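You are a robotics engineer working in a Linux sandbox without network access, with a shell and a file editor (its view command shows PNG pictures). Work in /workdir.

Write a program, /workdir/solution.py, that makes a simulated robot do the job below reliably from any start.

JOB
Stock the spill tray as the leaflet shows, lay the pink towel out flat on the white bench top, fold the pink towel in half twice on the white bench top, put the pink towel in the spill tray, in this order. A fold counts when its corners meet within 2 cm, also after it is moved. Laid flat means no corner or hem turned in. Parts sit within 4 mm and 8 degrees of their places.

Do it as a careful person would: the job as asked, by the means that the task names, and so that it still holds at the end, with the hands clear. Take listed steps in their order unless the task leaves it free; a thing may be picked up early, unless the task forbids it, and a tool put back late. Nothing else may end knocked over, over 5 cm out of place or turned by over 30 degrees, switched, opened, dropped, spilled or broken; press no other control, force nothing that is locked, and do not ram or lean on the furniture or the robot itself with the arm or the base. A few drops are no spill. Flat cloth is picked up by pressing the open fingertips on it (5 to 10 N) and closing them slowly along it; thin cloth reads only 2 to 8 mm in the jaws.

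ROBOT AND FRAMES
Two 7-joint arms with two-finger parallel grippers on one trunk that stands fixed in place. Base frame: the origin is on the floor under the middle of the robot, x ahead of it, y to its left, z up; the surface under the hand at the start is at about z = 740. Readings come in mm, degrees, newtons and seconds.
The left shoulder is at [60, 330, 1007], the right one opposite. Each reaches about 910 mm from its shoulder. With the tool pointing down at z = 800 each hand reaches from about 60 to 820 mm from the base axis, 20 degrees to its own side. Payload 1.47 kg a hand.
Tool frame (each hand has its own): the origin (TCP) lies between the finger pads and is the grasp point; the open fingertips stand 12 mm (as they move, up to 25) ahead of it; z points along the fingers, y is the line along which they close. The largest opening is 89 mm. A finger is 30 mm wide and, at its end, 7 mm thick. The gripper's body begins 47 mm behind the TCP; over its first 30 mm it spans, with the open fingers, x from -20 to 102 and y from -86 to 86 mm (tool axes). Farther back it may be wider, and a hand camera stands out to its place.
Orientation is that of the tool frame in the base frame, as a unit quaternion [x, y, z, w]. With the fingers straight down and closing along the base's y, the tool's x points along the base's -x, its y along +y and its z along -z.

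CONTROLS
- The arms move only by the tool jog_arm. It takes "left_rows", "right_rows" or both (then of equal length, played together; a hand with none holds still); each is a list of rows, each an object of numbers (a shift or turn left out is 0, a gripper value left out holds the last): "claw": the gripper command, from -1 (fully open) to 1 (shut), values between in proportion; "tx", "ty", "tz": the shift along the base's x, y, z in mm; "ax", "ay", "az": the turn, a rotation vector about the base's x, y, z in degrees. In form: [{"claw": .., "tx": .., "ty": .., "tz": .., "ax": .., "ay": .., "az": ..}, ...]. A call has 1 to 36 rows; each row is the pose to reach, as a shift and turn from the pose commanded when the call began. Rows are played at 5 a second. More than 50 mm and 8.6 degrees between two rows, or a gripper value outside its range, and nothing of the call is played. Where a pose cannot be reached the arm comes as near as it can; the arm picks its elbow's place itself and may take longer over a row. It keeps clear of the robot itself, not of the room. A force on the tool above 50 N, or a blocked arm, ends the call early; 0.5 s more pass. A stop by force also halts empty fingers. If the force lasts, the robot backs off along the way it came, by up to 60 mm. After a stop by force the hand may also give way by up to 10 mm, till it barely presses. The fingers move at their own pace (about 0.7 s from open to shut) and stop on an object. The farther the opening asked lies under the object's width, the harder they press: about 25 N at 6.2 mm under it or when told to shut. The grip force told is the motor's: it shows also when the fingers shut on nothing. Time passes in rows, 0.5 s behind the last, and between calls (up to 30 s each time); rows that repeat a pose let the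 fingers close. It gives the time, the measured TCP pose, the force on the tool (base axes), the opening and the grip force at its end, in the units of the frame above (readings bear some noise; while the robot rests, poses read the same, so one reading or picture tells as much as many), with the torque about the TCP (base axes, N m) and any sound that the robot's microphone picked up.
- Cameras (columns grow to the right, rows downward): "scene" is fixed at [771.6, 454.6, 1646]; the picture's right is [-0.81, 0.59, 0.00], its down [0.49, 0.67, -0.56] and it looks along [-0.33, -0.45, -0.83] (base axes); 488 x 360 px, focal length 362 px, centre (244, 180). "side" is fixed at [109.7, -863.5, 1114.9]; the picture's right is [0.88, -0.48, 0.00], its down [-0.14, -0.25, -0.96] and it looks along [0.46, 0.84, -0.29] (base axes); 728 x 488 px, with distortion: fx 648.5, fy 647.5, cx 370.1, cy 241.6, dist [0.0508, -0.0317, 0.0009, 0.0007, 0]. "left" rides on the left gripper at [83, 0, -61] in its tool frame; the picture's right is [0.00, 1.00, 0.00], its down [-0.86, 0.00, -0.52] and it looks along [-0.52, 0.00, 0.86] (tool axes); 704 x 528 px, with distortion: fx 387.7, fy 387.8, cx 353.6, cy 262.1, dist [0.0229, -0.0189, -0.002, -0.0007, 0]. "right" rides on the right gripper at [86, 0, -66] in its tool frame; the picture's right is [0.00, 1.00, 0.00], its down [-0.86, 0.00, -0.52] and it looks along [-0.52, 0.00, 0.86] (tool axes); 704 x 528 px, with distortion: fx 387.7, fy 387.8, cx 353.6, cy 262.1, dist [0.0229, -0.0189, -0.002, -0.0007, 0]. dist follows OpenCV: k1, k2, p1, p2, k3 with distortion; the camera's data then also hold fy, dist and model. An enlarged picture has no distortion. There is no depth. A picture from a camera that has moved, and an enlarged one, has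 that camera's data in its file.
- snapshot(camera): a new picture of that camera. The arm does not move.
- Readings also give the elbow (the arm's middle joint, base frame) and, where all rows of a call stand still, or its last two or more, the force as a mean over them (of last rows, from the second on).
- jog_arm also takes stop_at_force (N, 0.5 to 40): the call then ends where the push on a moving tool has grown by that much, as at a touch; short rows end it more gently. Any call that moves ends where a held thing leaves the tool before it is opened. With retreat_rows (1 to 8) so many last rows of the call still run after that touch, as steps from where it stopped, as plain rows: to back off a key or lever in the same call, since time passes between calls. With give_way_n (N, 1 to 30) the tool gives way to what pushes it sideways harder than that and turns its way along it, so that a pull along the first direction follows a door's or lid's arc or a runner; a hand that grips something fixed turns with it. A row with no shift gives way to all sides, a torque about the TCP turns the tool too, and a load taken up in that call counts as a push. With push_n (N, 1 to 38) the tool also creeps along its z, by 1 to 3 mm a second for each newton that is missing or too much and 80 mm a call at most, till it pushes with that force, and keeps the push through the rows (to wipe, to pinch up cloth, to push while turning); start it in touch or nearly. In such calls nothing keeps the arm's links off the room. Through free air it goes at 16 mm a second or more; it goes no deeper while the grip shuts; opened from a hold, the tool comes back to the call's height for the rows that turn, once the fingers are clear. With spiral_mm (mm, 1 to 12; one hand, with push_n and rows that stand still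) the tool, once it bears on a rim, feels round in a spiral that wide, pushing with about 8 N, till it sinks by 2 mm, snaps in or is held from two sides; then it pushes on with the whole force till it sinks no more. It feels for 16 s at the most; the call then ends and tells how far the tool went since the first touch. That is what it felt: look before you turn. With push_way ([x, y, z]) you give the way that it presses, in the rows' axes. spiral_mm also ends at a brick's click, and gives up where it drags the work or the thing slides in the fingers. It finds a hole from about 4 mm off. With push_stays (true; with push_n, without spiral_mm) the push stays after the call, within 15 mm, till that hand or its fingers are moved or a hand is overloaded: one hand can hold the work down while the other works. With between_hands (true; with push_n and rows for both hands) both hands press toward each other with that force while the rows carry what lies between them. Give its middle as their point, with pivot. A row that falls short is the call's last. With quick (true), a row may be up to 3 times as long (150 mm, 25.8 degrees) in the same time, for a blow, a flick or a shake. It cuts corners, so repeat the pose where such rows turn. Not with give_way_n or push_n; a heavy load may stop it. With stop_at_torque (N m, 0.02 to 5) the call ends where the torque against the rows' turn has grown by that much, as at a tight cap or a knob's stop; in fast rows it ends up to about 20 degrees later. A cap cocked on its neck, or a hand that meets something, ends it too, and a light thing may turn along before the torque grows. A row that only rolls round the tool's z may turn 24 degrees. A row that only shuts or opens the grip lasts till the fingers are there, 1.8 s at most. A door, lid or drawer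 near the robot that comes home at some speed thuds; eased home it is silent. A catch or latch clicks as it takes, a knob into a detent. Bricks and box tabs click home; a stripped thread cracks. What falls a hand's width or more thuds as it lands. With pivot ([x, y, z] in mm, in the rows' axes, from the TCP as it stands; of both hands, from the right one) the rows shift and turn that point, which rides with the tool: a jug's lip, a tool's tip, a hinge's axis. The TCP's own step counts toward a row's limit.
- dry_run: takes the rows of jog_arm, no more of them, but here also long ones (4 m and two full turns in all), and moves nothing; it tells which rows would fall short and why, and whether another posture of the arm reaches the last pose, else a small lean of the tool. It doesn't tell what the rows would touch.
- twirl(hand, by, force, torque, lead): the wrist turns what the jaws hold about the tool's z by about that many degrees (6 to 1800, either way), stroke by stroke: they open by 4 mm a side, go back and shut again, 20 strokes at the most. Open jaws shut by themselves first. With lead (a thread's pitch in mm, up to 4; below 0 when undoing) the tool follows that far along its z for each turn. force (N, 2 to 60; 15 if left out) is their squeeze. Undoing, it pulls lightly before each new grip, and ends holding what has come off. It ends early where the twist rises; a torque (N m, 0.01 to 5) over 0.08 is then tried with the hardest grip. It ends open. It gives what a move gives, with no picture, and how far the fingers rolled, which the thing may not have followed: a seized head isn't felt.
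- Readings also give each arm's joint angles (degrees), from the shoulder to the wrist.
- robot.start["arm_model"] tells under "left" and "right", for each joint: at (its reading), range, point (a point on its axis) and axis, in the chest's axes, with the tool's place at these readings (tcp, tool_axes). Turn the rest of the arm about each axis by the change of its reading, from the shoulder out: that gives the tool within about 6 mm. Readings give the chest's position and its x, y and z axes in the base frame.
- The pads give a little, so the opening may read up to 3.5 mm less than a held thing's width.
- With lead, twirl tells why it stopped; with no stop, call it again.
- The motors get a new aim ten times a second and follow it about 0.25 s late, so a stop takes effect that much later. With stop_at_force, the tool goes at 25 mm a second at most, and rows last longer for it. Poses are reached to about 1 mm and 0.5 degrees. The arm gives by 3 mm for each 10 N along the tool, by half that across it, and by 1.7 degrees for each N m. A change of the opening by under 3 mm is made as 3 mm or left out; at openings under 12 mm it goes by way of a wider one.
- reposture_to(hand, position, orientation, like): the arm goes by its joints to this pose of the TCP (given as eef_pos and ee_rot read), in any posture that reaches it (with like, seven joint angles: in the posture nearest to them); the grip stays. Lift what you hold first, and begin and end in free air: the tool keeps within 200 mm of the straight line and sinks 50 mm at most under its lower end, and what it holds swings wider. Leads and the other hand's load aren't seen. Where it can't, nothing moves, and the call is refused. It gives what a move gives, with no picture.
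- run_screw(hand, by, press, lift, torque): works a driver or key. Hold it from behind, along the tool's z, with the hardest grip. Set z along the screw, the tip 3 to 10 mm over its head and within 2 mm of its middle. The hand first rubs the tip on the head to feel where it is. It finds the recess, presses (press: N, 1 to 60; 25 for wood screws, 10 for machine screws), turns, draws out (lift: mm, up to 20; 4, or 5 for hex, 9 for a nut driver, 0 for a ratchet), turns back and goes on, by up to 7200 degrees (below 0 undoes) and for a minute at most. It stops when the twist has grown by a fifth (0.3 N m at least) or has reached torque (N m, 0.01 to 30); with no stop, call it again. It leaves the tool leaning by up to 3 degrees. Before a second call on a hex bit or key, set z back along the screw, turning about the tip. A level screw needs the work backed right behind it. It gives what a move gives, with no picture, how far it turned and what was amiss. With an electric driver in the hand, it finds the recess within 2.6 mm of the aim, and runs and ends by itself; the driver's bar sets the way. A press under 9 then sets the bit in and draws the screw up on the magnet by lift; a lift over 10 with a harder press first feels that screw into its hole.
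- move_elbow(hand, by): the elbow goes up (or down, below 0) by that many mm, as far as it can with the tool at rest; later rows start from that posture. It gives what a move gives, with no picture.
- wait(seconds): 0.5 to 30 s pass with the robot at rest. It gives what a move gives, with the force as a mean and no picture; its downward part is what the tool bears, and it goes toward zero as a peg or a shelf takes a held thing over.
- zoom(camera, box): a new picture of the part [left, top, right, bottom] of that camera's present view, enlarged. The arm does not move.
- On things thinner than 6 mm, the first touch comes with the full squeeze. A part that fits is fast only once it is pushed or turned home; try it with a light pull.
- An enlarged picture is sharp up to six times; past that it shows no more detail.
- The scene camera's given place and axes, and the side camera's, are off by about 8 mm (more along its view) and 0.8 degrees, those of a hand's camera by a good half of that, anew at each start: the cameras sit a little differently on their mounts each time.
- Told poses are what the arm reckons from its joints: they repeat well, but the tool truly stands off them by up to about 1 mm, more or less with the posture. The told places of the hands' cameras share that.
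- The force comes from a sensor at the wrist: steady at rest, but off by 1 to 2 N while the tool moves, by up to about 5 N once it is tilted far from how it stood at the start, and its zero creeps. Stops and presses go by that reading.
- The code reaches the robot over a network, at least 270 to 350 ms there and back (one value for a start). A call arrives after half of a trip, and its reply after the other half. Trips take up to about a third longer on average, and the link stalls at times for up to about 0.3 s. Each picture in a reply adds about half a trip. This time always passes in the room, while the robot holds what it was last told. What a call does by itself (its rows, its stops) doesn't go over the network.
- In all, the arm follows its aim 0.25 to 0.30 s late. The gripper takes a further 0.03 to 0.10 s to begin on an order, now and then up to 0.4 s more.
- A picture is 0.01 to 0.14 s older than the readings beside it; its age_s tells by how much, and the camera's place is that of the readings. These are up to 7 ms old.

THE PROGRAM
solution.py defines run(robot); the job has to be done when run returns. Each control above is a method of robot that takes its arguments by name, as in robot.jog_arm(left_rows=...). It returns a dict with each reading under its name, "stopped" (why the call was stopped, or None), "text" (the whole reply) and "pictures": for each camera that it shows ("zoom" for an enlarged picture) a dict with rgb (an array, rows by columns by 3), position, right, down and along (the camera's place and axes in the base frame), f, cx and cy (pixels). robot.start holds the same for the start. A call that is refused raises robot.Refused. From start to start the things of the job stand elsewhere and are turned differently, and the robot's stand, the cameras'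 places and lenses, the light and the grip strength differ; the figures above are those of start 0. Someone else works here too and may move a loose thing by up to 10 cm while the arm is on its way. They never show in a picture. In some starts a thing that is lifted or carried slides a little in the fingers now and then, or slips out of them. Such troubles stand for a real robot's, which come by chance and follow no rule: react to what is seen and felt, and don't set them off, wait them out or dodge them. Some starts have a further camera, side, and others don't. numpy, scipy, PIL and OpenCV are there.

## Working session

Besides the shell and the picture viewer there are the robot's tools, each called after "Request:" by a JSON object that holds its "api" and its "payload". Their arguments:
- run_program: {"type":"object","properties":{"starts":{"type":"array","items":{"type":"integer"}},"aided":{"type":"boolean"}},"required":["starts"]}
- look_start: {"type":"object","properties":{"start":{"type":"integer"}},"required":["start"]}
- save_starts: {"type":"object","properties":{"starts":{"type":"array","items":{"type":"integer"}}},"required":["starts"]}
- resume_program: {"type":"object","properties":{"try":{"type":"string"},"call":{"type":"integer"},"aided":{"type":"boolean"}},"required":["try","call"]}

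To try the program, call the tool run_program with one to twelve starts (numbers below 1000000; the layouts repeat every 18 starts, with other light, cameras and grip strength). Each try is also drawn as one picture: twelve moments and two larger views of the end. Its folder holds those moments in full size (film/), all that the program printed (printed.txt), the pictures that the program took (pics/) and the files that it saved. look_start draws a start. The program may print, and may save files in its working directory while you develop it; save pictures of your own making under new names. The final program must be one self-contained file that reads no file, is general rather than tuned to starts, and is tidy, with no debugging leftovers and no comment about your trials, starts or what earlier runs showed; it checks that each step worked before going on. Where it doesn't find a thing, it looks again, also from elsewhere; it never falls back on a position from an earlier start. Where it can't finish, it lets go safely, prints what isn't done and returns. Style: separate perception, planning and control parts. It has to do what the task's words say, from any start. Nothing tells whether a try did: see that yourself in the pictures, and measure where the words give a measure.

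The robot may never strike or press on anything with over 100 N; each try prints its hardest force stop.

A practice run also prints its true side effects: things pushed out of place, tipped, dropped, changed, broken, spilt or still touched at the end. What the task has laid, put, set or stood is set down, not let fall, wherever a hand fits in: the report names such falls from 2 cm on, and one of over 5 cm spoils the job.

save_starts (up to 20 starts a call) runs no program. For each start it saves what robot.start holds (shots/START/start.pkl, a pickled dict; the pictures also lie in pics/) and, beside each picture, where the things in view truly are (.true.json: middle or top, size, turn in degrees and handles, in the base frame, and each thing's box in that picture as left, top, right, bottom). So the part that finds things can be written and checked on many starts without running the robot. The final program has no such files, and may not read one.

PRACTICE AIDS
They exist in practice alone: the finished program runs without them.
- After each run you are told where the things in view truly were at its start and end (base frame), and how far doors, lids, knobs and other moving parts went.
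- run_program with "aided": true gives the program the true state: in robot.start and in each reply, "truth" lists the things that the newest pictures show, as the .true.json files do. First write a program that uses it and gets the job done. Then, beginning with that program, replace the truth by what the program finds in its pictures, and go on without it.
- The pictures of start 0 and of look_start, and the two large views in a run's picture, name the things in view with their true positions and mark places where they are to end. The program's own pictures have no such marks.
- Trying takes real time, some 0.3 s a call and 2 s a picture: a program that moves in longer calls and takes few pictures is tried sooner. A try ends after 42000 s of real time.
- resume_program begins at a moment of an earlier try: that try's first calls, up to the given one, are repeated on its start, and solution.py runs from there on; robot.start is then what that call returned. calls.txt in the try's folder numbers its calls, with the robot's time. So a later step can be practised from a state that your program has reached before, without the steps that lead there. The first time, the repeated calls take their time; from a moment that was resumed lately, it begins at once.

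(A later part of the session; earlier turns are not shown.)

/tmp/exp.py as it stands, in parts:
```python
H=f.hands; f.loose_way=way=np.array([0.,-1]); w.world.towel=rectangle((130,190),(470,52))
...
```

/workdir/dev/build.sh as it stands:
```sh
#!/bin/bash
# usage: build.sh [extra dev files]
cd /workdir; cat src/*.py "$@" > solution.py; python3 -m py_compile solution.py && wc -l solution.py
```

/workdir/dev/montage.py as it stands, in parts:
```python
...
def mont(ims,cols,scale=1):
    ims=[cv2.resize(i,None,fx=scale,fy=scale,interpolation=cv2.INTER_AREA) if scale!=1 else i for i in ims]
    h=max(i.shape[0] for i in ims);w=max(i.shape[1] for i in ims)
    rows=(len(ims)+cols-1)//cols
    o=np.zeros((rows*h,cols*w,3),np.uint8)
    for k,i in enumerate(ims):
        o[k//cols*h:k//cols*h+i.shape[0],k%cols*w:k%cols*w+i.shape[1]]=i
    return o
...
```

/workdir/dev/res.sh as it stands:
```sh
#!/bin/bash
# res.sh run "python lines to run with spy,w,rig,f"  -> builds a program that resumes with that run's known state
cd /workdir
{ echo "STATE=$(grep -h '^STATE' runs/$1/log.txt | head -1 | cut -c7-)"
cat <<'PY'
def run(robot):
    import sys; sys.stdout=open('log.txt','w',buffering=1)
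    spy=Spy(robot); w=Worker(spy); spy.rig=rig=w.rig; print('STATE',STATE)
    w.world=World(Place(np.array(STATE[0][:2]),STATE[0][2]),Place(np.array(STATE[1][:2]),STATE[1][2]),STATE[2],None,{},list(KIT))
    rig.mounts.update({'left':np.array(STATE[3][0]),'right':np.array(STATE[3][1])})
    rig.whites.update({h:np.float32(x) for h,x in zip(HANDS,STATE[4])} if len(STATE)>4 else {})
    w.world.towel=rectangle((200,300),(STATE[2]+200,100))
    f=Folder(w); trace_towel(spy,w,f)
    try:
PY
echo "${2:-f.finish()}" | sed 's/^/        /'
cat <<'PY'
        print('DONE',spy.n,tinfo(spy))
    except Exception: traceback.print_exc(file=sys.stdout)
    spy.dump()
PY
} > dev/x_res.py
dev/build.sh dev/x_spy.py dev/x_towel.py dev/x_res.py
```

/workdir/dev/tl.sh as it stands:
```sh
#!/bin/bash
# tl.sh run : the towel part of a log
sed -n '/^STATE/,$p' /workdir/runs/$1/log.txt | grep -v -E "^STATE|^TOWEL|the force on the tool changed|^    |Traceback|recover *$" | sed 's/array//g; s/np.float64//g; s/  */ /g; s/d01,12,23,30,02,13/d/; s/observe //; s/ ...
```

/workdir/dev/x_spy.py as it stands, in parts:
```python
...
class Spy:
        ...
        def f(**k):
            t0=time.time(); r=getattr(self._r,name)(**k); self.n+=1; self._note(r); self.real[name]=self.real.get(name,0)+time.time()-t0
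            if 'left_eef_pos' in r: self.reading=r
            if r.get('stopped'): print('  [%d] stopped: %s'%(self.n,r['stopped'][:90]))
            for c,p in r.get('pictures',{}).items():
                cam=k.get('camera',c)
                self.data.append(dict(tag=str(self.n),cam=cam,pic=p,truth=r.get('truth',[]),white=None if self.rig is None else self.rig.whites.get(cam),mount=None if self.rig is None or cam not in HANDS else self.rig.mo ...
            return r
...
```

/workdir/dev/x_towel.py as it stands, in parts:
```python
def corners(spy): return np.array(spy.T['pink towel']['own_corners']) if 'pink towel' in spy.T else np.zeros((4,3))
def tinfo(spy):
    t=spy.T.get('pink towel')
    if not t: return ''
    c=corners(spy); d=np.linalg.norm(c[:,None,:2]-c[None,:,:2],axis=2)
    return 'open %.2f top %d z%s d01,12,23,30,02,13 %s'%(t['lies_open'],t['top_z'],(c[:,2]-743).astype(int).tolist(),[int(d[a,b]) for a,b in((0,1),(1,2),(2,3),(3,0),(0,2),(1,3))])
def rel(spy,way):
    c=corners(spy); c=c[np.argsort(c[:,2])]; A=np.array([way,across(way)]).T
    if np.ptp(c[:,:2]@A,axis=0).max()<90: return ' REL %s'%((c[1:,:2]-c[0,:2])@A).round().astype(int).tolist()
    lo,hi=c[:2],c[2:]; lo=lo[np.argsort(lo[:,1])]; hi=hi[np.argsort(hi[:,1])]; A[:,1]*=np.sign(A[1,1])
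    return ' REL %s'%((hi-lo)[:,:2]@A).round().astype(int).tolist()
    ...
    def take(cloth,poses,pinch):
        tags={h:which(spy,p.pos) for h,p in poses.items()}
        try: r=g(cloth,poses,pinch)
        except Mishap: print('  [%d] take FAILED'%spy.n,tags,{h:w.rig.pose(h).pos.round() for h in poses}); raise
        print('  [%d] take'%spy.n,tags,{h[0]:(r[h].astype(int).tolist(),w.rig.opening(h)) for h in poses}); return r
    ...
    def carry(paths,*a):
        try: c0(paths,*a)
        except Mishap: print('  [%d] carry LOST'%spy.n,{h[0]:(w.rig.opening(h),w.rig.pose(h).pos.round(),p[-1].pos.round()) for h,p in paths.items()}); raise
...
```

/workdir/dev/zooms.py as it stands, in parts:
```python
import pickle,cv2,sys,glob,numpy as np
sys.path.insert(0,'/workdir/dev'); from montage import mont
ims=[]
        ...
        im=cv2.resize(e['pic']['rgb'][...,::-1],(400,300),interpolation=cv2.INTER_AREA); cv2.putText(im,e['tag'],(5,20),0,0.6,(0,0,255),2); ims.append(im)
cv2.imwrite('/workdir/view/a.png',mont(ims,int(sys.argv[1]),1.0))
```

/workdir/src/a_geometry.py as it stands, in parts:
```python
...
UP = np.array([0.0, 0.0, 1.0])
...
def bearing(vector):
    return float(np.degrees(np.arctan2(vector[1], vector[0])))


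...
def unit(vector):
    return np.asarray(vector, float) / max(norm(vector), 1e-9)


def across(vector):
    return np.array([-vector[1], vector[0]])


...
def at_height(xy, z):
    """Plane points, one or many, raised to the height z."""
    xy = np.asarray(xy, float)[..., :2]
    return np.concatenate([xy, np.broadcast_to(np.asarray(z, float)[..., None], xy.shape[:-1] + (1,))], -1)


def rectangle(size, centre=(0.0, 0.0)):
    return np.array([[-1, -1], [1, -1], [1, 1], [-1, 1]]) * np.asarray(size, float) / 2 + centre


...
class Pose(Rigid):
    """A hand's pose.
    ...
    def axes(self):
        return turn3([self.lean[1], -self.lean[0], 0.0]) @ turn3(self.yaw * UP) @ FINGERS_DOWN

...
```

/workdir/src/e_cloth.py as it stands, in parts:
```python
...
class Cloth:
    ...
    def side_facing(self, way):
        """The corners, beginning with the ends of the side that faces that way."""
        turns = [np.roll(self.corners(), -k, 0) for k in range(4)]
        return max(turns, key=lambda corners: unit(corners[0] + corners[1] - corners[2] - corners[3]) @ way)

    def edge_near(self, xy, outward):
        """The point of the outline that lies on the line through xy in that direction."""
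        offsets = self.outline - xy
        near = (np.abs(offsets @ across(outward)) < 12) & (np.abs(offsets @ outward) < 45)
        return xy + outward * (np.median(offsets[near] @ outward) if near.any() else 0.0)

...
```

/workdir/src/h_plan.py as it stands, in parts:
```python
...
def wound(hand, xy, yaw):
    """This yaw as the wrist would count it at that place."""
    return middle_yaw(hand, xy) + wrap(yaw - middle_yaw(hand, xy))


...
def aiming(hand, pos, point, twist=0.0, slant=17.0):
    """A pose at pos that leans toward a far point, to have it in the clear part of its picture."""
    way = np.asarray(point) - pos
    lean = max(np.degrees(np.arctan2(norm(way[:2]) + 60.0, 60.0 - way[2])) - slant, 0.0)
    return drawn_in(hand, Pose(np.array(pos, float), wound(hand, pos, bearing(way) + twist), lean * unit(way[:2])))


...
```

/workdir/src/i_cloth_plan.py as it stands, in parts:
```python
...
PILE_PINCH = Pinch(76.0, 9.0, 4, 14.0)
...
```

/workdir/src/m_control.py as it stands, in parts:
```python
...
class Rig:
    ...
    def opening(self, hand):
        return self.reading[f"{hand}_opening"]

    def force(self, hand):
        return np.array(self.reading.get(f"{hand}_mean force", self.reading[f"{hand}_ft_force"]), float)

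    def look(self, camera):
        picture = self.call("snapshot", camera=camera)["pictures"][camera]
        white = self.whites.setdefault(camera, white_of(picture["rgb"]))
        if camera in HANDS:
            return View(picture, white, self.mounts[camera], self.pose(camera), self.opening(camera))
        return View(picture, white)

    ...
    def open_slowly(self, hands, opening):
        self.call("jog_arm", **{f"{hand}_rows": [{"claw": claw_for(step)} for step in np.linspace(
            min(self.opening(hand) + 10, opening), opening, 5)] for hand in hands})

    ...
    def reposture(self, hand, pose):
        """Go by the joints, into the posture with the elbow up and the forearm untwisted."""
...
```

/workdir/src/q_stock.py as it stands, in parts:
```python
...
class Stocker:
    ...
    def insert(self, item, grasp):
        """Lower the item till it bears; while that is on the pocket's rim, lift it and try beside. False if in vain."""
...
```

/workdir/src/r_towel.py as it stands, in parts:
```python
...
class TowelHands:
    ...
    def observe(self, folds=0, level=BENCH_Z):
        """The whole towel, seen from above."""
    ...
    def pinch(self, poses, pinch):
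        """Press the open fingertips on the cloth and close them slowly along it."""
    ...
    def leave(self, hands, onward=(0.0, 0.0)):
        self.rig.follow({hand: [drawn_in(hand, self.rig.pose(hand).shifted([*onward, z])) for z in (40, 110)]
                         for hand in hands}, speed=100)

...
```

```bash
cd /workdir && for r in 020 021 022 023; do echo "== $r"; tail -n 32 runs/${r}_start0/solution.py | grep -n -i -E "pinch|grasp|lean|inset|open" | cut -c1-230 | head -8; done; sed -n 150,175p src/a_geometry.py; sed -n 83,170p src/h_plan.py
```

```text
== 020
1:    z=BENCH_Z+fingertip_lead(opening)+thick
2:    go(rig,{h:[p.at_z(z+10)] for h,p in poses.items()},openings={h:opening for h in poses})
3:    os_=[opening]*5+list(np.arange(opening-4,11.9,-4))+[0,0,0,0]
7:        rows[h+'_rows']=[{'claw':claw_for(o),'tx':float(s[0]*(1-o/opening)),'ty':float(s[1]*(1-o/opening))} for o in os_]
9:    for h in poses: print('pinch',h,r[h+'_eef_pos'],r[h+'_opening'],r[h+'_gripper_force'],r[h+'_ft_force'],r['stopped'])
19:        op,inset={'A':(70,12),'B':(50,5)}[VAR]
20:        pr=easy('right',edge_at(o,(c[1]+c[2])/2,-u)+inset*u,bearing(u)); hover(w,{'right':pr})
21:        pinch3(rig,{'right':pr},op,push=8,thick=26); zoom_on(rig,'side',rig.pose('right').pos,80); tw(spy); spread4(spy)
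== 021
1:def pinch3(rig,poses,opening=28.0,push=7,shifts={},thick=0):
2:    z=BENCH_Z+fingertip_lead(opening)+thick
3:    go(rig,{h:[p.at_z(z+10)] for h,p in poses.items()},openings={h:opening for h in poses})
4:    os_=[opening]*5+list(np.arange(opening-4,11.9,-4))+[0,0,0,0]
8:        rows[h+'_rows']=[{'claw':claw_for(o),'tx':float(s[0]*(1-o/opening)),'ty':float(s[1]*(1-o/opening))} for o in os_]
10:    for h in poses: print('pinch',h,r[h+'_eef_pos'],r[h+'_opening'],r[h+'_gripper_force'],r[h+'_ft_force'],r['stopped'])
21:        pr=easy('right',c.mean(0)+off*u,bearing(way)); pr=replace(pr,lean=0*u); hover(w,{'right':pr})
22:        pinch3(rig,{'right':pr},op,push=9,thick=26); zoom_on(rig,'side',rig.pose('right').pos,80); tw(spy); spread4(spy)
== 022
1:def pinch3(rig,poses,opening=28.0,push=7,shifts={},thick=0):
2:    z=BENCH_Z+fingertip_lead(opening)+thick
3:    go(rig,{h:[p.at_z(z+10)] for h,p in poses.items()},openings={h:opening for h in poses})
4:    os_=[opening]*5+list(np.arange(opening-4,11.9,-4))+[0,0,0,0]
8:        rows[h+'_rows']=[{'claw':claw_for(o),'tx':float(s[0]*(1-o/opening)),'ty':float(s[1]*(1-o/opening))} for o in os_]
10:    for h in poses: print('pinch',h,r[h+'_eef_pos'],r[h+'_opening'],r[h+'_gripper_force'],r[h+'_ft_force'],r['stopped'])
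21:        pr=easy('right',c.mean(0)+off*u,bearing(way)); pr=replace(pr,lean=0*u); hover(w,{'right':pr})
22:        pinch3(rig,{'right':pr},op,push=9,thick=26); zoom_on(rig,'side',rig.pose('right').pos,80); tw(spy); spread4(spy)
== 023
3:def pinch3(rig,poses,opening=28.0,push=7,shifts={},thick=0):
4:    z=BENCH_Z+fingertip_lead(opening)+thick
5:    go(rig,{h:[p.at_z(z+10)] for h,p in poses.items()},openings={h:opening for h in poses})
6:    os_=[opening]*5+list(np.arange(opening-4,11.9,-4))+[0,0,0,0]
10:        rows[h+'_rows']=[{'claw':claw_for(o),'tx':float(s[0]*(1-o/opening)),'ty':float(s[1]*(1-o/opening))} for o in os_]
12:    for h in poses: print('pinch',h,r[h+'_eef_pos'],r[h+'_opening'],r[h+'_gripper_force'],r[h+'_ft_force'],r['stopped'])
22:        side,inset,op,way={'A':(70,26,76,u),'B':(42,26,60,u),'C':(30,36,56,unit(u+v))}[VAR]
23:        p=easy('left',c[0]-side*v-inset*u,bearing(way)); hover(w,{'left':p})
    yaw: float
    lean: np.ndarray = field(default_factory=lambda: np.zeros(2))

    @property
    def axes(self):
        return turn3([self.lean[1], -self.lean[0], 0.0]) @ turn3(self.yaw * UP) @ FINGERS_DOWN

    @staticmethod
    def from_axes(pos, axes, near_yaw):
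        fingers = axes[:, 2]
        lean = unit(fingers[:2]) * np.degrees(np.arctan2(norm(fingers[:2]), -fingers[2]))
        yaw = bearing(-(turn3([-lean[1], lean[0], 0.0]) @ axes)[:, 0])
        return Pose(np.array(pos, float), near_yaw + wrap(yaw - near_yaw), lean)

    def shifted(self, shift):
        return replace(self, pos=self.pos + np.append(shift, [0.0] * (3 - len(shift))))

    def at_z(self, z):
        return replace(self, pos=at_height(self.pos, z))

    def toward(self, other, share):
        return Pose(self.pos + share * (other.pos - self.pos), self.yaw + share * (other.yaw - self.yaw),
                    self.lean + share * (other.lean - self.lean))


def turn_between(first, second):
def block(xs, ys, zs, spacing=15.0):
    axes = [np.linspace(low, high, int(np.ceil(abs(high - low) / spacing)) + 1) for low, high in (xs, ys, zs)]
    return np.stack(np.meshgrid(*axes), -1).reshape(-1, 3)


def hand_points(opening):
    """Points that fill a hand, in its tool frame."""
    half = opening / 2
    parts = [block((-20, 20), (-half - 42, half + 42), (-77, -47)), block((60, 104), (-24, 24), (-85, -47)),
             block((-65, 65), (-65, 65), (-300, -90), 33.0)]
    for side in (-1, 1):
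        parts.append(block((-15, 15), (side * half, side * (half + 11)), (-20, fingertip_lead(opening))))
        parts.append(block((-15, 15), (side * half, side * (half + 26)), (-47, -25)))
    return np.vstack(parts)


def in_reach(hand, pose):
    fingers = pose.axes[:, 2]
    to_shoulder = SHOULDER[hand] - (pose.pos - WRIST_BEHIND_TCP * fingers)
    along = to_shoulder @ fingers
    span = np.hypot(along, norm(to_shoulder - along * fingers) - WRIST_OFFSET)
    return ARM_SPAN[0] < span < ARM_SPAN[1]


def middle_yaw(hand, xy):
    """The yaw at which the wrist has the most play."""
    return bearing(np.asarray(xy)[:2] - SHOULDER[hand][:2]) + SIDE[hand] * 172.0


def wound(hand, xy, yaw):
    """This yaw as the wrist would count it at that place."""
    return middle_yaw(hand, xy) + wrap(yaw - middle_yaw(hand, xy))


def can_take(hand, pose):
    return in_reach(hand, pose) and abs(pose.yaw - middle_yaw(hand, pose.pos)) < 152.0


def route(hand, start, goal, world, opening, load=None, but=()):
    """Waypoints from one pose to another: up, across at the lowest clear height, and down.

    A load is kept high enough to slide in the fingers, over the bench, and round tall things if that is not far.
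    """
    relief = Relief(world.solids(but))
    shares = np.linspace(0, 1, 41)
    turned = [start.toward(goal, share).axes for share in shares]
    offsets = np.array([hand_points(opening) @ axes.T for axes in turned])
    if load is not None:
        offsets = np.hstack([offsets, [load @ axes.T - ROOM_TO_SLIDE * UP for axes in turned]])
    way = (goal.pos - start.pos)[:2]
    best = (np.inf, None)
    for aside in (0,) if load is None else (0, 50, -50, 100, -100, 160, -160, 220, -220):
        via = start.toward(goal, 0.5).shifted(aside * across(unit(way)))
        track = np.array([np.interp(shares, [0, 0.5, 1], [start.pos[k], via.pos[k], goal.pos[k]]) for k in (0, 1)]).T
        z = relief.lift(offsets + at_height(track, 0.0)[:, None])
        cost = 5 * z + np.hypot(norm(way), 2 * aside)
        if cost < best[0] and (aside == 0 or in_reach(hand, via.at_z(z)) and via.pos[0] > world.front_x + 50):
            best = (cost, [pose.at_z(max(z, pose.pos[2])) for pose in (start, via, goal)])
    return [drawn_in(hand, pose) for pose in best[1]] + [goal]


def drawn_in(hand, pose):
    """The pose, moved level toward the shoulder until the arm reaches it."""
    way = unit((SHOULDER[hand] - pose.pos)[:2])
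    for shift in np.arange(0.0, 400.0, 5.0):
        if in_reach(hand, pose.shifted(shift * way)):
            return pose.shifted(shift * way)
    return pose


def viewing(hand, point, height, yaw, aside=0.0, slant=17.0):
    """A pose whose camera is that high over the point and has it in the clear part of its picture."""
    forward = heading(yaw)
    eye = np.asarray(point)[:2] - height * np.tan(np.radians(slant)) * forward + aside * across(forward)
    pos = at_height(eye + CAMERA_IN_TOOL[0] * forward, point[2] + height + CAMERA_IN_TOOL[2])
    return drawn_in(hand, Pose(pos, wound(hand, pos, yaw)))


def aiming(hand, pos, point, twist=0.0, slant=17.0):
    """A pose at pos that leans toward a far point, to have it in the clear part of its picture."""
    way = np.asarray(point) - pos
    lean = max(np.degrees(np.arctan2(norm(way[:2]) + 60.0, 60.0 - way[2])) - slant, 0.0)
    return drawn_in(hand, Pose(np.array(pos, float), wound(hand, pos, bearing(way) + twist), lean * unit(way[:2])))


# ======================================================================================
# Planning: moving the items
# ======================================================================================
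```

```bash
cd /workdir && cat > dev/x_carry.py <<'EOF'
def leant(pose,way,along,z,lean,side=0):
    p=replace(pose,lean=lean*way); anchor=pose.pos-28*UP+at_height(along*way+side*across(way),z)
    return replace(p,pos=anchor-28*p.axes[:,2])
def carry_exp(spy,w,f,lay,lift=((0,30,0),(-60,140,0),(-150,200,0)),aside=0,inset=26,pinch=None,twist=0,finish=None,looks=None):
    rig=w.rig; H=f.hands; f.loose_way=way=np.array([0.,-1]); w.world.towel=rectangle((130,190),(470,52)); pinch=pinch or PILE_PINCH
    cloth=H.observe(2); corners=cloth.side_facing(way); way=unit(corners[0]+corners[1]-corners[2]-corners[3])
    spot=cloth.edge_near((corners[0]+corners[1])/2,way)-inset*way+aside*across(way)
    pose=Pose(at_height(spot,pinch.z),wound('right',spot,bearing(-way)+twist))
    H.take(cloth,{'right':pose},pinch); u=way
    rig.reposture('left',aiming('left',np.array([490.,370,880]),np.array([500.,60,830]),0,12))
    def st(tag,both=False):
        rig.look('left')
        if both: rig.look('right')
        print('  [%d]'%spy.n,tag,rig.pose('right').pos.round(),rig.opening('right'),rig.force('right').round(1),tinfo(spy),rel(spy,u))
    H.carry({'right':[leant(pose,way,*p) for p in lift]}); st('up')
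    u=np.array([1.,0]); goal=Pose(at_height([590,40],pinch.z),pose.yaw+90)
    for k,p in enumerate(lay):
        H.carry({'right':[leant(goal,u,*p)]},100)
        if looks is None or k in looks: st(str(p),k>=len(lay)-2)
    (finish or (lambda:rig.open_slowly(['right'],76)))(); H.leave(['right']); st('left',True)
    w.world.towel=rectangle((190,130),(520,40)); f.loose_way=u; H.observe(2)
EOF
sed -i 's#dev/x_towel.py dev/x_res.py#dev/x_towel.py dev/x_carry.py dev/x_res.py#' dev/res.sh
cat > dev/crop.py <<'EOF'
"""crop.py cols run [first]: observer pictures of a carry experiment"""
import pickle,cv2,sys,numpy as np
sys.path.insert(0,'/workdir/dev'); from montage import mont
d=pickle.load(open(f'/workdir/runs/{sys.argv[2]}/data.pkl','rb')); ims=[]
for e in d[int(sys.argv[3]) if len(sys.argv)>3 else 2:]:
    im=e['pic']['rgb'][...,::-1]; h=cv2.cvtColor(np.ascontiguousarray(im),cv2.COLOR_BGR2HSV)
    m=((h[...,0]>163)&(h[...,0]<179)&(h[...,1]>55)).astype(np.uint8); n,l,s,c=cv2.connectedComponentsWithStats(m)
    if n>1:
        x,y,w,hh,_=s[1+s[1:,4].argmax()]; r=max(w/4,hh/3,60)*1.25/2; cx,cy=x+w/2,y+hh/2
        M=np.array([[400/(8*r),0,200-cx*400/(8*r)],[0,400/(8*r),150-cy*400/(8*r)]]); im=cv2.warpAffine(im,M,(400,300),flags=cv2.INTER_AREA)
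    else: im=cv2.resize(im,(400,300))
    im=cv2.resize(im,(320,240),interpolation=cv2.INTER_AREA); cv2.putText(im,e['tag']+e['cam'][0],(5,20),0,0.6,(0,0,255),2); ims.append(im)
cv2.imwrite('/workdir/view/a.png',mont(ims,int(sys.argv[1]),1.0))
EOF
dev/res.sh 029_start17 "carry_exp(spy,w,f,[(-185,215,70),(-178,165,70),(-135,135,58),(-78,88,38),(-28,40,16),(0,8,0)])"
```

```text
2360 solution.py
```

Request:
{"api": "resume_program", "payload": {"try": "031_start17", "call": 385, "aided": true}}

```text
start 17: the program ran to its end; ended at 909 s after 35 calls; force stops 0; side effects: none; picture: runs/033_start17/film.png
truly, at the start (base frame, mm): spill tray middle [438.0, -263.0, 756.0], turned -85.0 degrees; disinfectant bottle middle [719.0, 172.0, 796.0], turned 117.0 degrees; absorbent shaker middle [451.0, 370.0, 785.0], turned 145.0 degrees; glove pack middle [488.0, 143.0, 782.0], turned -14.0 degrees; waste bag roll middle [466.0, 234.0, 787.0], turned -75.0 degrees; wipe pack middle [340.0, 345.0, 777.0], turned -148.0 degrees; pink towel middle [379.0, 37.0, 760.0], its own corners [[403.0, 72.0, 743.0], [453.0, -55.0, 743.0], [284.0, -71.0, 743.0], [380.0, 94.0, 794.0]], 30% lying open; white bench top top [578.0, -80.0, 740.0], turned -90.0 degrees; spill tray top [404.0, -267.0, 744.0], turned -85.0 degrees; leaflet middle [728.0, -194.0, 873.0], turned -97.0 degrees
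truly, at the end (base frame, mm): spill tray middle [438.0, -263.0, 756.0], turned -85.0 degrees; disinfectant bottle middle [527.0, -158.0, 800.0], turned -28.0 degrees; absorbent shaker middle [533.0, -212.0, 789.0], turned -14.0 degrees; glove pack middle [537.0, -263.0, 786.0], turned -85.0 degrees; waste bag roll middle [540.0, -304.0, 791.0], turned 126.0 degrees; wipe pack middle [546.0, -351.0, 781.0], turned 5.0 degrees; pink towel middle [527.0, 44.0, 759.0], its own corners [[605.0, 19.0, 743.0], [607.0, 106.0, 756.0], [616.0, 102.0, 749.0], [612.0, 99.0, 743.0]], 22% lying open; white bench top top [578.0, -80.0, 740.0], turned -90.0 degrees; spill tray top [404.0, -267.0, 744.0], turned -85.0 degrees; leaflet middle [728.0, -194.0, 873.0], turned -97.0 degrees
```

```bash
cd /workdir && dev/tl.sh 033_start17; python3 dev/crop.py 4 033_start17
```

```text
 [2 t847] f2 cover 0.24 mid [471 52] ang -2 sides [191 130 177 134] mis [15 5 3] dbt 4.2 | open 0.26 top 770 z[0, 20, 12, 6] d [4, 4, 3, 5, 8, 2] REL [[5, 2], [8, 2], [4, 0]]
 [8] press {'r': (20.0, (778.6), (7.14))}
 [8] take {'right': '0@68'} {'r': ([-3, 3], 20.0)}
 [11] up [472 132 972] 19.6 [-0.2 -0.9 0.1] open 0.11 top 979 z[161, 181, 176, 168] d [26, 11, 8, 13, 22, 15] REL [[5, 12], [9, 21], [-2, 26]]
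 [13] (-185, 215, 70) [378 40 975] 18.8 [ 2.1 -0.2 -6.1] open 0.08 top 998 z[230, 237, 245, 237] d [35, 11, 12, 13, 25, 22] REL [[-26, 24], [-7, 12], [-15, 21]]
 [15] (-178, 165, 70) [386 40 925] 18.8 [ 2 -0.6 -5.5] open 0.08 top 949 z[180, 188, 195, 188] d [36, 11, 12, 13, 25, 23] REL [[-26, 25], [-7, 12], [-15, 21]]
 [17] (-135, 135, 58) [431 40 900] 18.8 [ 1.3 -0.3 -4.6] open 0.10 top 922 z[139, 152, 156, 147] d [33, 12, 10, 12, 22, 22] REL [[-5, 11], [-23, 24], [-11, 20]]
 [19] (-78, 88, 38) [495 40 861] 18.8 [ 0.7 -0.1 -3.2] open 0.14 top 878 z[73, 94, 93, 83] d [27, 13, 8, 10, 18, 19] REL [[-2, 10], [-4, 18], [-17, 22]]
 [22] (-28, 40, 16) [555 40 817] 18.8 [ 0 -0.8 -1 ] open 0.17 top 829 z[9, 37, 31, 21] d [28, 11, 6, 18, 24, 12] REL [[2, 18], [5, 24], [-6, 28]]
 [25] (0, 8, 0) [591 40 788] 18.8 [ 0.3 -1.1 3.8] open 0.19 top 795 z[-1, 11, 6, 0] d [54, 9, 4, 51, 55, 6] REL [[17, 49], [21, 51], [12, 53]]
 [29] left [590 39 895] 75.6 [-0.2 -1 0.2] open 0.22 top 793 z[0, 13, 6, 0] d [87, 9, 5, 80, 83, 8] REL [[7, 80], [11, 83], [2, 87]]
 [35 t908] f2 cover 0.21 mid [521 45] ang -79 sides [182 100 164 137] mis [42 10 6] dbt 4.5 | open 0.22 top 793 z[0, 13, 6, 0] d [87, 9, 5, 80, 83, 8] REL [[7, 80], [11, 83], [2, 87]]
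DONE 35 open 0.22 top 793 z[0, 13, 6, 0] d [87, 9, 5, 80, 83, 8]
REAL 246 {'jog_arm': 187, 'snapshot': 31, 'reposture_to': 28} 14 pics
```

View /workdir/view/a.png

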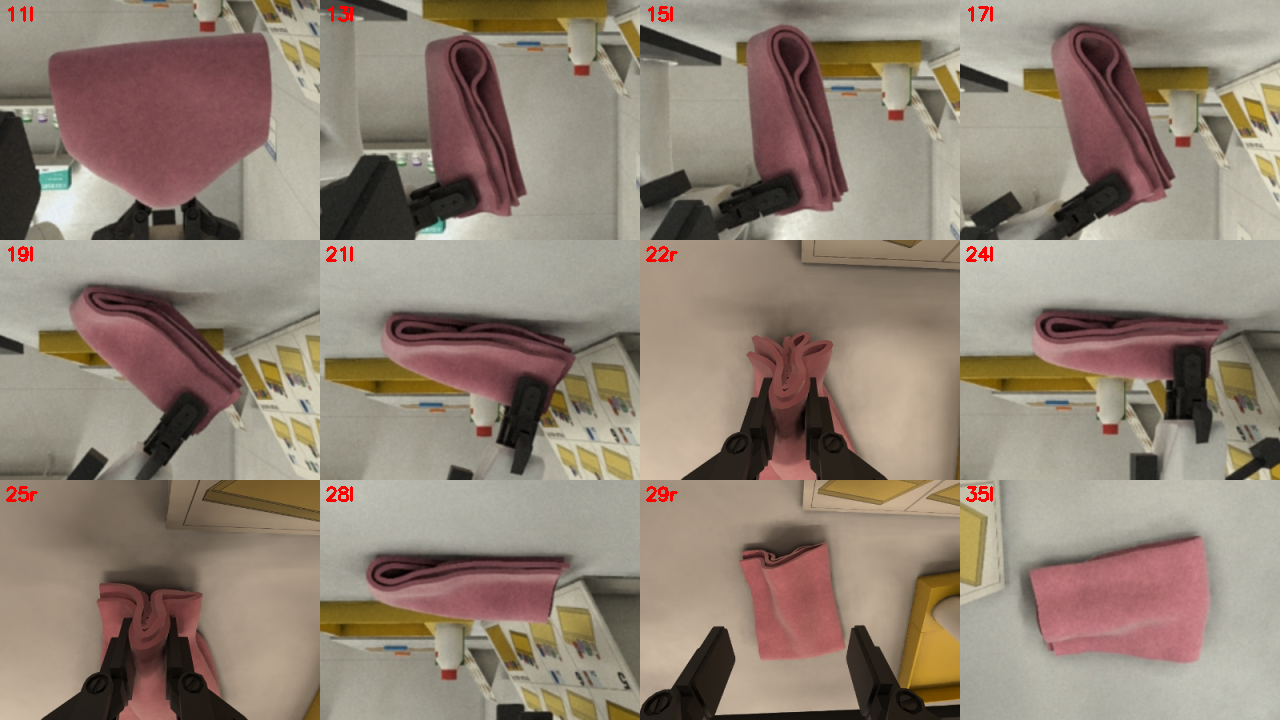

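```bash
cd /workdir && python3 - <<'EOF'
import pickle,cv2,sys,numpy as np
sys.path.insert(0,'dev'); from montage import mont
d=pickle.load(open('runs/033_start17/data.pkl','rb')); ims=[]
for e in d:
    if e['tag'] in('22','25'):
        im=e['pic']['rgb'][...,::-1][170:400,210:500]; ims.append(cv2.resize(im,None,fx=2,fy=2,interpolation=cv2.INTER_CUBIC)[::-1,::-1].copy())
cv2.imwrite('view/a.png',mont(ims,2,1.0))
EOF
```

```text
(no output)
```

View /workdir/view/a.png

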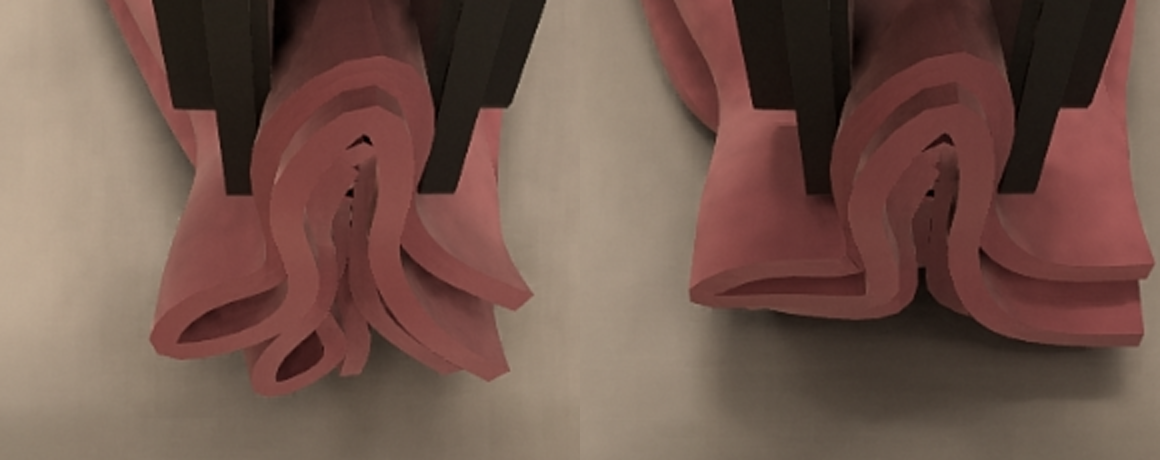

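```bash
cd /workdir && python3 - <<'EOF'
import sys; sys.path.insert(0,'/workdir/dev'); from ed import *
sub('dev/crop.py',"im=cv2.resize(im,(320,240),interpolation=cv2.INTER_AREA);","im=cv2.resize(im,(320,240),interpolation=cv2.INTER_AREA)[::-1,::-1].copy();")
EOF
dev/res.sh 029_start17 "carry_exp(spy,w,f,[(-45,170,0,35),(-35,95,0,35),(-10,50,0,35),(-3,22,0,0),(0,5,0,0)],lift=((0,30,0),(-40,120,0),(-60,170,0)),aside=-12)"
```

```text
2360 solution.py
```

Request:
{"api": "resume_program", "payload": {"try": "031_start17", "call": 385, "aided": true}}

```text
start 17: the program ran to its end; ended at 906 s after 33 calls; force stops 0; side effects: none; picture: runs/034_start17/film.png
truly, at the start (base frame, mm): spill tray middle [438.0, -263.0, 756.0], turned -85.0 degrees; disinfectant bottle middle [719.0, 172.0, 796.0], turned 117.0 degrees; absorbent shaker middle [451.0, 370.0, 785.0], turned 145.0 degrees; glove pack middle [488.0, 143.0, 782.0], turned -14.0 degrees; waste bag roll middle [466.0, 234.0, 787.0], turned -75.0 degrees; wipe pack middle [340.0, 345.0, 777.0], turned -148.0 degrees; pink towel middle [379.0, 37.0, 760.0], its own corners [[403.0, 72.0, 743.0], [453.0, -55.0, 743.0], [284.0, -71.0, 743.0], [380.0, 94.0, 794.0]], 30% lying open; white bench top top [578.0, -80.0, 740.0], turned -90.0 degrees; spill tray top [404.0, -267.0, 744.0], turned -85.0 degrees; leaflet middle [728.0, -194.0, 873.0], turned -97.0 degrees
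truly, at the end (base frame, mm): spill tray middle [438.0, -263.0, 756.0], turned -85.0 degrees; disinfectant bottle middle [527.0, -158.0, 800.0], turned -28.0 degrees; absorbent shaker middle [533.0, -212.0, 789.0], turned -14.0 degrees; glove pack middle [537.0, -263.0, 786.0], turned -85.0 degrees; waste bag roll middle [540.0, -304.0, 791.0], turned 126.0 degrees; wipe pack middle [546.0, -351.0, 781.0], turned 5.0 degrees; pink towel middle [548.0, 63.0, 759.0], its own corners [[637.0, 96.0, 743.0], [631.0, 104.0, 764.0], [644.0, 101.0, 755.0], [642.0, 98.0, 749.0]], 22% lying open; white bench top top [578.0, -80.0, 740.0], turned -90.0 degrees; spill tray top [404.0, -267.0, 744.0], turned -85.0 degrees; leaflet middle [728.0, -194.0, 873.0], turned -97.0 degrees
```

```bash
cd /workdir && dev/tl.sh 034_start17; python3 dev/crop.py 4 034_start17
```

```text
 [2 t847] f2 cover 0.24 mid [471 52] ang -2 sides [191 130 177 133] mis [15 5 3] dbt 4.7 | open 0.26 top 770 z[0, 20, 12, 6] d [4, 4, 3, 5, 8, 2] REL [[5, 2], [8, 2], [4, 0]]
 [8] press {'r': (22.0, (777.9), (7.1))}
 [8] take {'right': '0@79'} {'r': ([-2, 4], 22.0)}
 [11] up [454 44 943] 20.8 [-0.1 -1 0.2] open 0.12 top 949 z[117, 137, 129, 122] d [32, 13, 17, 10, 27, 24] REL [[7, 8], [12, 25], [0, 32]]
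 [13] (-45, 170, 0, 35) [545 74 948] 17.2 [-0.3 -0.7 -0.2] open 0.11 top 955 z[121, 150, 138, 129] d [29, 11, 12, 13, 25, 17] REL [[6, 12], [11, 23], [1, 29]]
 [15] (-35, 95, 0, 35) [556 75 874] 17.2 [-0.2 -1 0.8] open 0.11 top 880 z[46, 75, 63, 54] d [28, 11, 12, 12, 24, 17] REL [[5, 11], [11, 22], [1, 28]]
 [17] (-10, 50, 0, 35) [580 75 828] 17.2 [-0.3 -1.1 0.6] open 0.16 top 835 z[1, 30, 20, 10] d [27, 9, 11, 14, 26, 14] REL [[7, 13], [11, 24], [2, 27]]
 [20] (-3, 22, 0, 0) [587 40 800] 17.2 [-0.2 -0.9 0.9] open 0.17 top 807 z[0, 17, 11, 5] d [3, 11, 4, 5, 8, 8] REL [[5, 1], [8, 4], [-3, 2]]
 [23] (0, 5, 0, 0) [590 40 786] 17.2 [ 0.1 -1 5.4] open 0.18 top 793 z[0, 22, 16, 6] d [5, 11, 3, 5, 7, 9] REL [[5, 0], [7, 3], [-4, 3]]
 [27] left [590 39 893] 75.6 [-0.1 -0.9 0.8] open 0.22 top 787 z[0, 21, 12, 6] d [10, 13, 3, 5, 8, 12] REL [[5, 2], [7, 5], [-6, 8]]
 [33 t905] f2 cover 0.21 mid [546 66] ang 80 sides [161 115 165 141] mis [31 8 12] dbt 3.7 | open 0.22 top 787 z[0, 21, 12, 6] d [10, 13, 3, 5, 8, 12] REL [[5, 2], [7, 5], [-6, 8]]
DONE 33 open 0.22 top 787 z[0, 21, 12, 6] d [10, 13, 3, 5, 8, 12]
REAL 207 {'jog_arm': 152, 'snapshot': 26, 'reposture_to': 30} 13 pics
```

View /workdir/view/a.png

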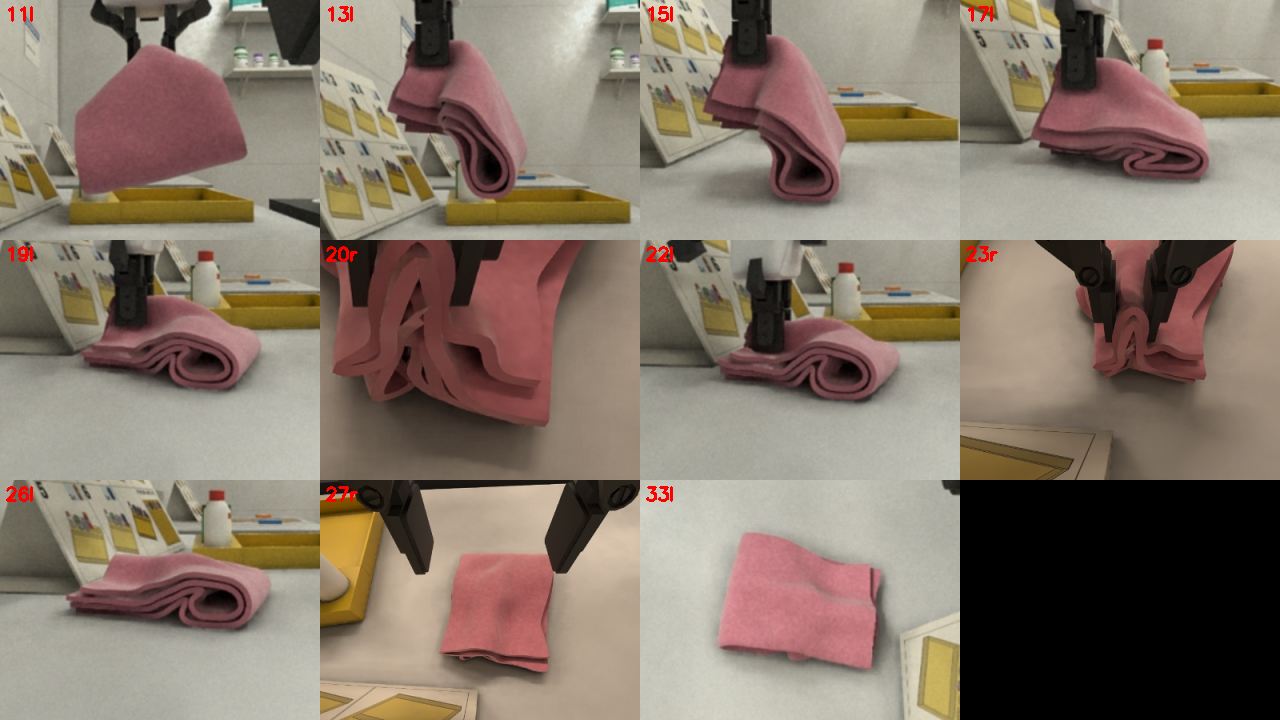

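```bash
cd /workdir && dev/res.sh 029_start17 "carry_exp(spy,w,f,[(-140,200,40,30),(-138,150,40,30),(-85,112,34,30),(-25,55,16,30),(-6,24,4,0),(0,5,0,0)],lift=((0,30,0),(-40,120,0),(-60,170,0)),aside=-10,looks=(0,1,2,3,5),finish=lambda:rig.press(['right'],[0,0,0]+list(np.linspace(26,80,12)),4))"
```

```text
2360 solution.py
```

Request:
{"api": "resume_program", "payload": {"try": "031_start17", "call": 385, "aided": true}}

```text
start 17: the program ran to its end; ended at 911 s after 33 calls; force stops 0; side effects: none; picture: runs/035_start17/film.png
truly, at the start (base frame, mm): spill tray middle [438.0, -263.0, 756.0], turned -85.0 degrees; disinfectant bottle middle [719.0, 172.0, 796.0], turned 117.0 degrees; absorbent shaker middle [451.0, 370.0, 785.0], turned 145.0 degrees; glove pack middle [488.0, 143.0, 782.0], turned -14.0 degrees; waste bag roll middle [466.0, 234.0, 787.0], turned -75.0 degrees; wipe pack middle [340.0, 345.0, 777.0], turned -148.0 degrees; pink towel middle [379.0, 37.0, 760.0], its own corners [[403.0, 72.0, 743.0], [453.0, -55.0, 743.0], [284.0, -71.0, 743.0], [380.0, 94.0, 794.0]], 30% lying open; white bench top top [578.0, -80.0, 740.0], turned -90.0 degrees; spill tray top [404.0, -267.0, 744.0], turned -85.0 degrees; leaflet middle [728.0, -194.0, 873.0], turned -97.0 degrees
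truly, at the end (base frame, mm): spill tray middle [438.0, -263.0, 756.0], turned -85.0 degrees; disinfectant bottle middle [527.0, -158.0, 800.0], turned -28.0 degrees; absorbent shaker middle [533.0, -212.0, 789.0], turned -14.0 degrees; glove pack middle [537.0, -263.0, 786.0], turned -85.0 degrees; waste bag roll middle [540.0, -304.0, 791.0], turned 126.0 degrees; wipe pack middle [546.0, -351.0, 781.0], turned 5.0 degrees; pink towel middle [535.0, 50.0, 754.0], its own corners [[629.0, 96.0, 743.0], [621.0, 106.0, 764.0], [633.0, 105.0, 755.0], [633.0, 101.0, 749.0]], 25% lying open; white bench top top [578.0, -80.0, 740.0], turned -90.0 degrees; spill tray top [404.0, -267.0, 744.0], turned -85.0 degrees; leaflet middle [728.0, -194.0, 873.0], turned -97.0 degrees
```

```bash
cd /workdir && dev/tl.sh 035_start17; python3 dev/crop.py 4 035_start17 3
```

```text
 [2 t847] f2 cover 0.24 mid [471 52] ang -2 sides [191 130 177 134] mis [15 5 3] dbt 4.2 | open 0.26 top 770 z[0, 20, 12, 6] d [4, 4, 3, 5, 8, 2] REL [[5, 2], [8, 2], [4, 0]]
 [8] press {'r': (20.8, (778.7), (6.99))}
 [8] take {'right': '0@78'} {'r': ([-2, 4], 20.8)}
 [11] up [456 43 943] 20.0 [ 0.1 -1.1 0.1] open 0.12 top 949 z[120, 138, 130, 124] d [26, 12, 10, 12, 22, 17] REL [[6, 10], [10, 21], [-2, 26]]
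 [13] (-140, 200, 40, 30) [433 71 972] 16.0 [ 1.3 -0.8 -3.1] open 0.12 top 990 z[181, 205, 199, 190] d [32, 19, 9, 10, 19, 25] REL [[1, 10], [-1, 19], [-19, 26]]
 [15] (-138, 150, 40, 30) [433 70 921] 16.0 [ 1 -0.8 -3.3] open 0.12 top 940 z[131, 155, 148, 140] d [32, 19, 9, 10, 19, 25] REL [[0, 10], [-2, 19], [-20, 26]]
 [17] (-85, 112, 34, 30) [490 70 885] 16.0 [ 0.7 -0.4 -3.1] open 0.13 top 903 z[89, 114, 106, 97] d [30, 17, 8, 11, 19, 22] REL [[1, 11], [-1, 19], [-17, 25]]
 [19] (-25, 55, 16, 30) [556 70 833] 16.0 [ 0.2 -1 -1 ] open 0.17 top 844 z[19, 45, 36, 28] d [18, 12, 6, 9, 15, 13] REL [[3, 9], [3, 15], [-9, 16]]
 [23] (0, 5, 0, 0) [590 40 785] 16.0 [-1.3 -1.3 4.8] open 0.20 top 791 z[0, 22, 13, 6] d [8, 13, 3, 5, 6, 13] REL [[5, 1], [5, 4], [-8, 2]]
 [24] press {'r': (80.4, (775.6), (2.63))}
 [27] left [590 38 885] 80.4 [ 0.2 -0.7 0.9] open 0.25 top 772 z[0, 21, 12, 6] d [12, 12, 4, 6, 9, 13] REL [[4, 5], [4, 9], [-8, 10]]
 [33 t910] f2 cover 0.23 mid [532 52] ang 85 sides [181 124 183 138] mis [18 5 6] dbt 4.2 | open 0.25 top 772 z[0, 21, 12, 6] d [12, 12, 4, 6, 9, 13] REL [[4, 5], [4, 9], [-8, 10]]
DONE 33 open 0.25 top 772 z[0, 21, 12, 6] d [12, 12, 4, 6, 9, 13]
REAL 250 {'jog_arm': 195, 'snapshot': 28, 'reposture_to': 26} 12 pics
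```

View /workdir/view/a.png

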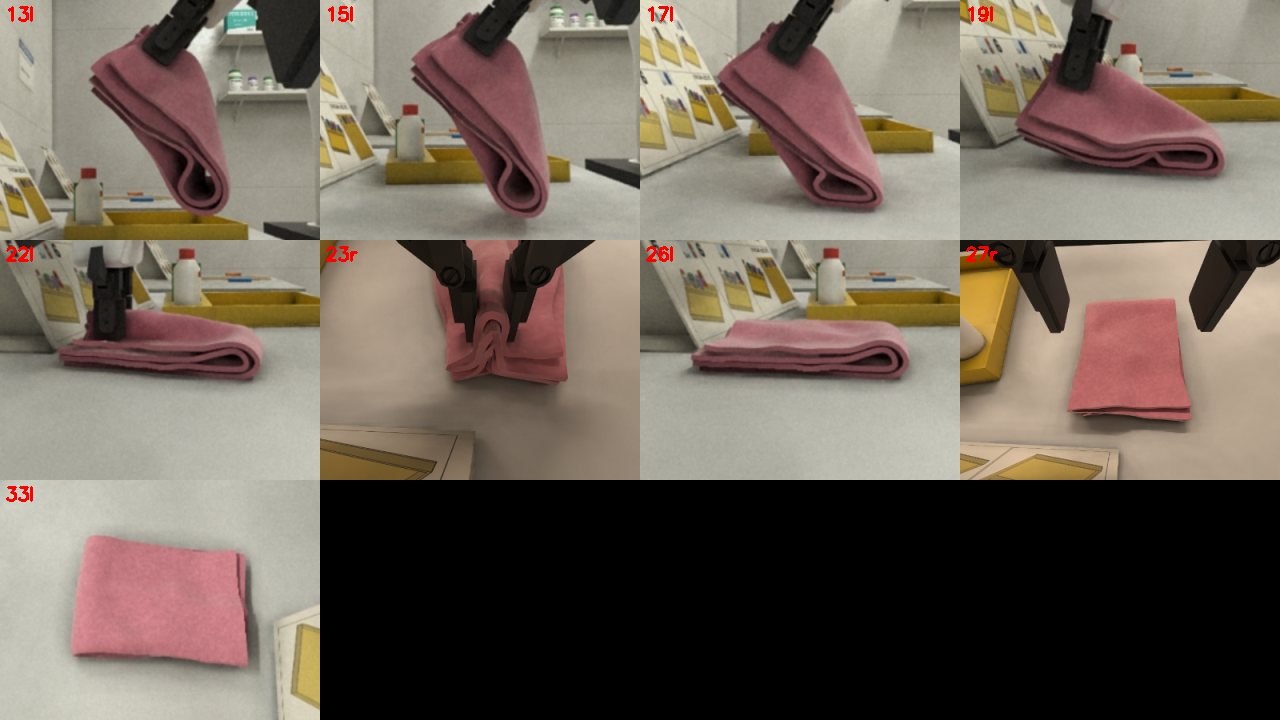

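```bash
cd /workdir && dev/tl.sh 032_start17 | cut -c1-190; tail -n 9 runs/023_start0/log.txt | cut -c1-150 | head -3;  head -n 8 runs/023_start0/log.txt | cut -c1-170
```

```text
 [2 t847] f2 cover 0.24 mid [471 52] ang -2 sides [191 129 177 134] mis [15 5 3] dbt 3.6 | open 0.26 top 770 z[0, 20, 12, 6] d [4, 4, 3, 5, 8, 2] REL [[5, 2], [8, 2], [4, 0]]
 [8] press {'r': (20.8, (779.1), (7.12))}
 [8] take {'right': '0@68'} {'r': ([-1, 1], 20.8)}
 [9] pinched [466 -11 779] 20.8 [-0.3 -1 7.1] open 0.20 top 786 z[-1, 22, 14, 6] d [3, 6, 3, 6, 9, 5] REL [[6, 3], [9, 1], [3, -2]]
 [11] up [471 134 972] 19.2 [-0.4 -1.1 0.1] open 0.12 top 980 z[161, 184, 176, 168] d [21, 8, 8, 10, 19, 12] REL [[5, 9], [9, 17], [1, 21]]
 [13] over [ 397 -183 983] 19.2 [-0.3 -1.1 0.5] open 0.11 top 990 z[170, 193, 185, 177] d [20, 9, 8, 9, 18, 12] REL [[4, 9], [7, 17], [-2, 20]]
 [15] half [ 406 -280 867] 19.2 [-0.3 -0.8 0 ] open 0.12 top 874 z[55, 78, 70, 62] d [20, 9, 8, 9, 18, 12] REL [[3, 9], [6, 17], [-3, 20]]
 [17] low [ 410 -319 817] 19.2 [-0.4 -0.9 0.7] open 0.17 top 824 z[4, 28, 20, 11] d [22, 9, 9, 11, 21, 13] REL [[6, 10], [9, 19], [0, 22]]
 [19] down [ 413 -342 793] 19.2 [-0.1 -0.4 5.5] open 0.19 top 800 z[2, 10, 4, 4] d [34, 5, 21, 16, 37, 19] REL [[27, 26], [13, 10], [22, 27]]
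 [20] press {'r': (84.0, (772.7), (3.11))}
 [21] opened [ 411 -342 773] 84.0 [-0.1 -1.2 3.1] open 0.20 top 796 z[4, 18, 5, 4] d [41, 4, 24, 19, 43, 23] REL [[15, 12], [31, 31], [27, 32]]
 [25 t901] f2 cover 0.17 mid [ 402 -280] ang 13 sides [171 73 168 125] mis [69 12 5] dbt 6.7 | open 0.20 top 803 z[4, 14, 4, 4] d [41, 5, 24, 20, 43, 22] REL [[32, 30], [16, 12], [27, 32]]
DONE 25 open 0.20 top 803 z[4, 14, 4, 4] d [41, 5, 24, 20, 43, 22]
REAL 285 {'jog_arm': 253, 'snapshot': 3, 'reposture_to': 4, 'zoom': 22} 10 pics
  corners rel [[0, 0, 0], [-4, -11, 18], [-4, 3, 14], [6, 0, 9]] max 14.9
[10]  [[513, 170, 905], [530, 160, 928], [527, 175, 925], [522, 169, 905]] sides [ 9. 30. 16. 21.] open 0.1 top 978.0 t 554.6
  corners rel [[0, 0, 0], [17, -10, 23], [14, 5, 20], [9, -1, 0]] max 19.7
  corners rel [[0, 0, 0], [0, -12, 19], [-1, 3, 13], [7, 1, 9]] max 15.0
pinch left [500.8, 298.7, 778.6] 18.5 24.8 [0.5, -0.8, 9.1] None
[8]  [[538, 318, 743], [534, 307, 761], [534, 321, 757], [544, 318, 752]] sides [11. 21. 15. 12.] open 0.21 top 784.0 t 550.4
  corners rel [[0, 0, 0], [-4, -11, 18], [-4, 3, 14], [6, 0, 9]] max 14.9
[10]  [[513, 170, 905], [530, 160, 928], [527, 175, 925], [522, 169, 905]] sides [ 9. 30. 16. 21.] open 0.1 top 978.0 t 554.6
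  corners rel [[0, 0, 0], [17, -10, 23], [14, 5, 20], [9, -1, 0]] max 19.7
[12]  [[533, 316, 743], [534, 309, 761], [532, 323, 755], [540, 317, 749]] sides [ 9. 19. 15. 12.] open 0.19 top 792.0 t 559.7
  corners rel [[0, 0, 0], [1, -7, 18], [-1, 7, 12], [7, 1, 6]] max 14.1
```

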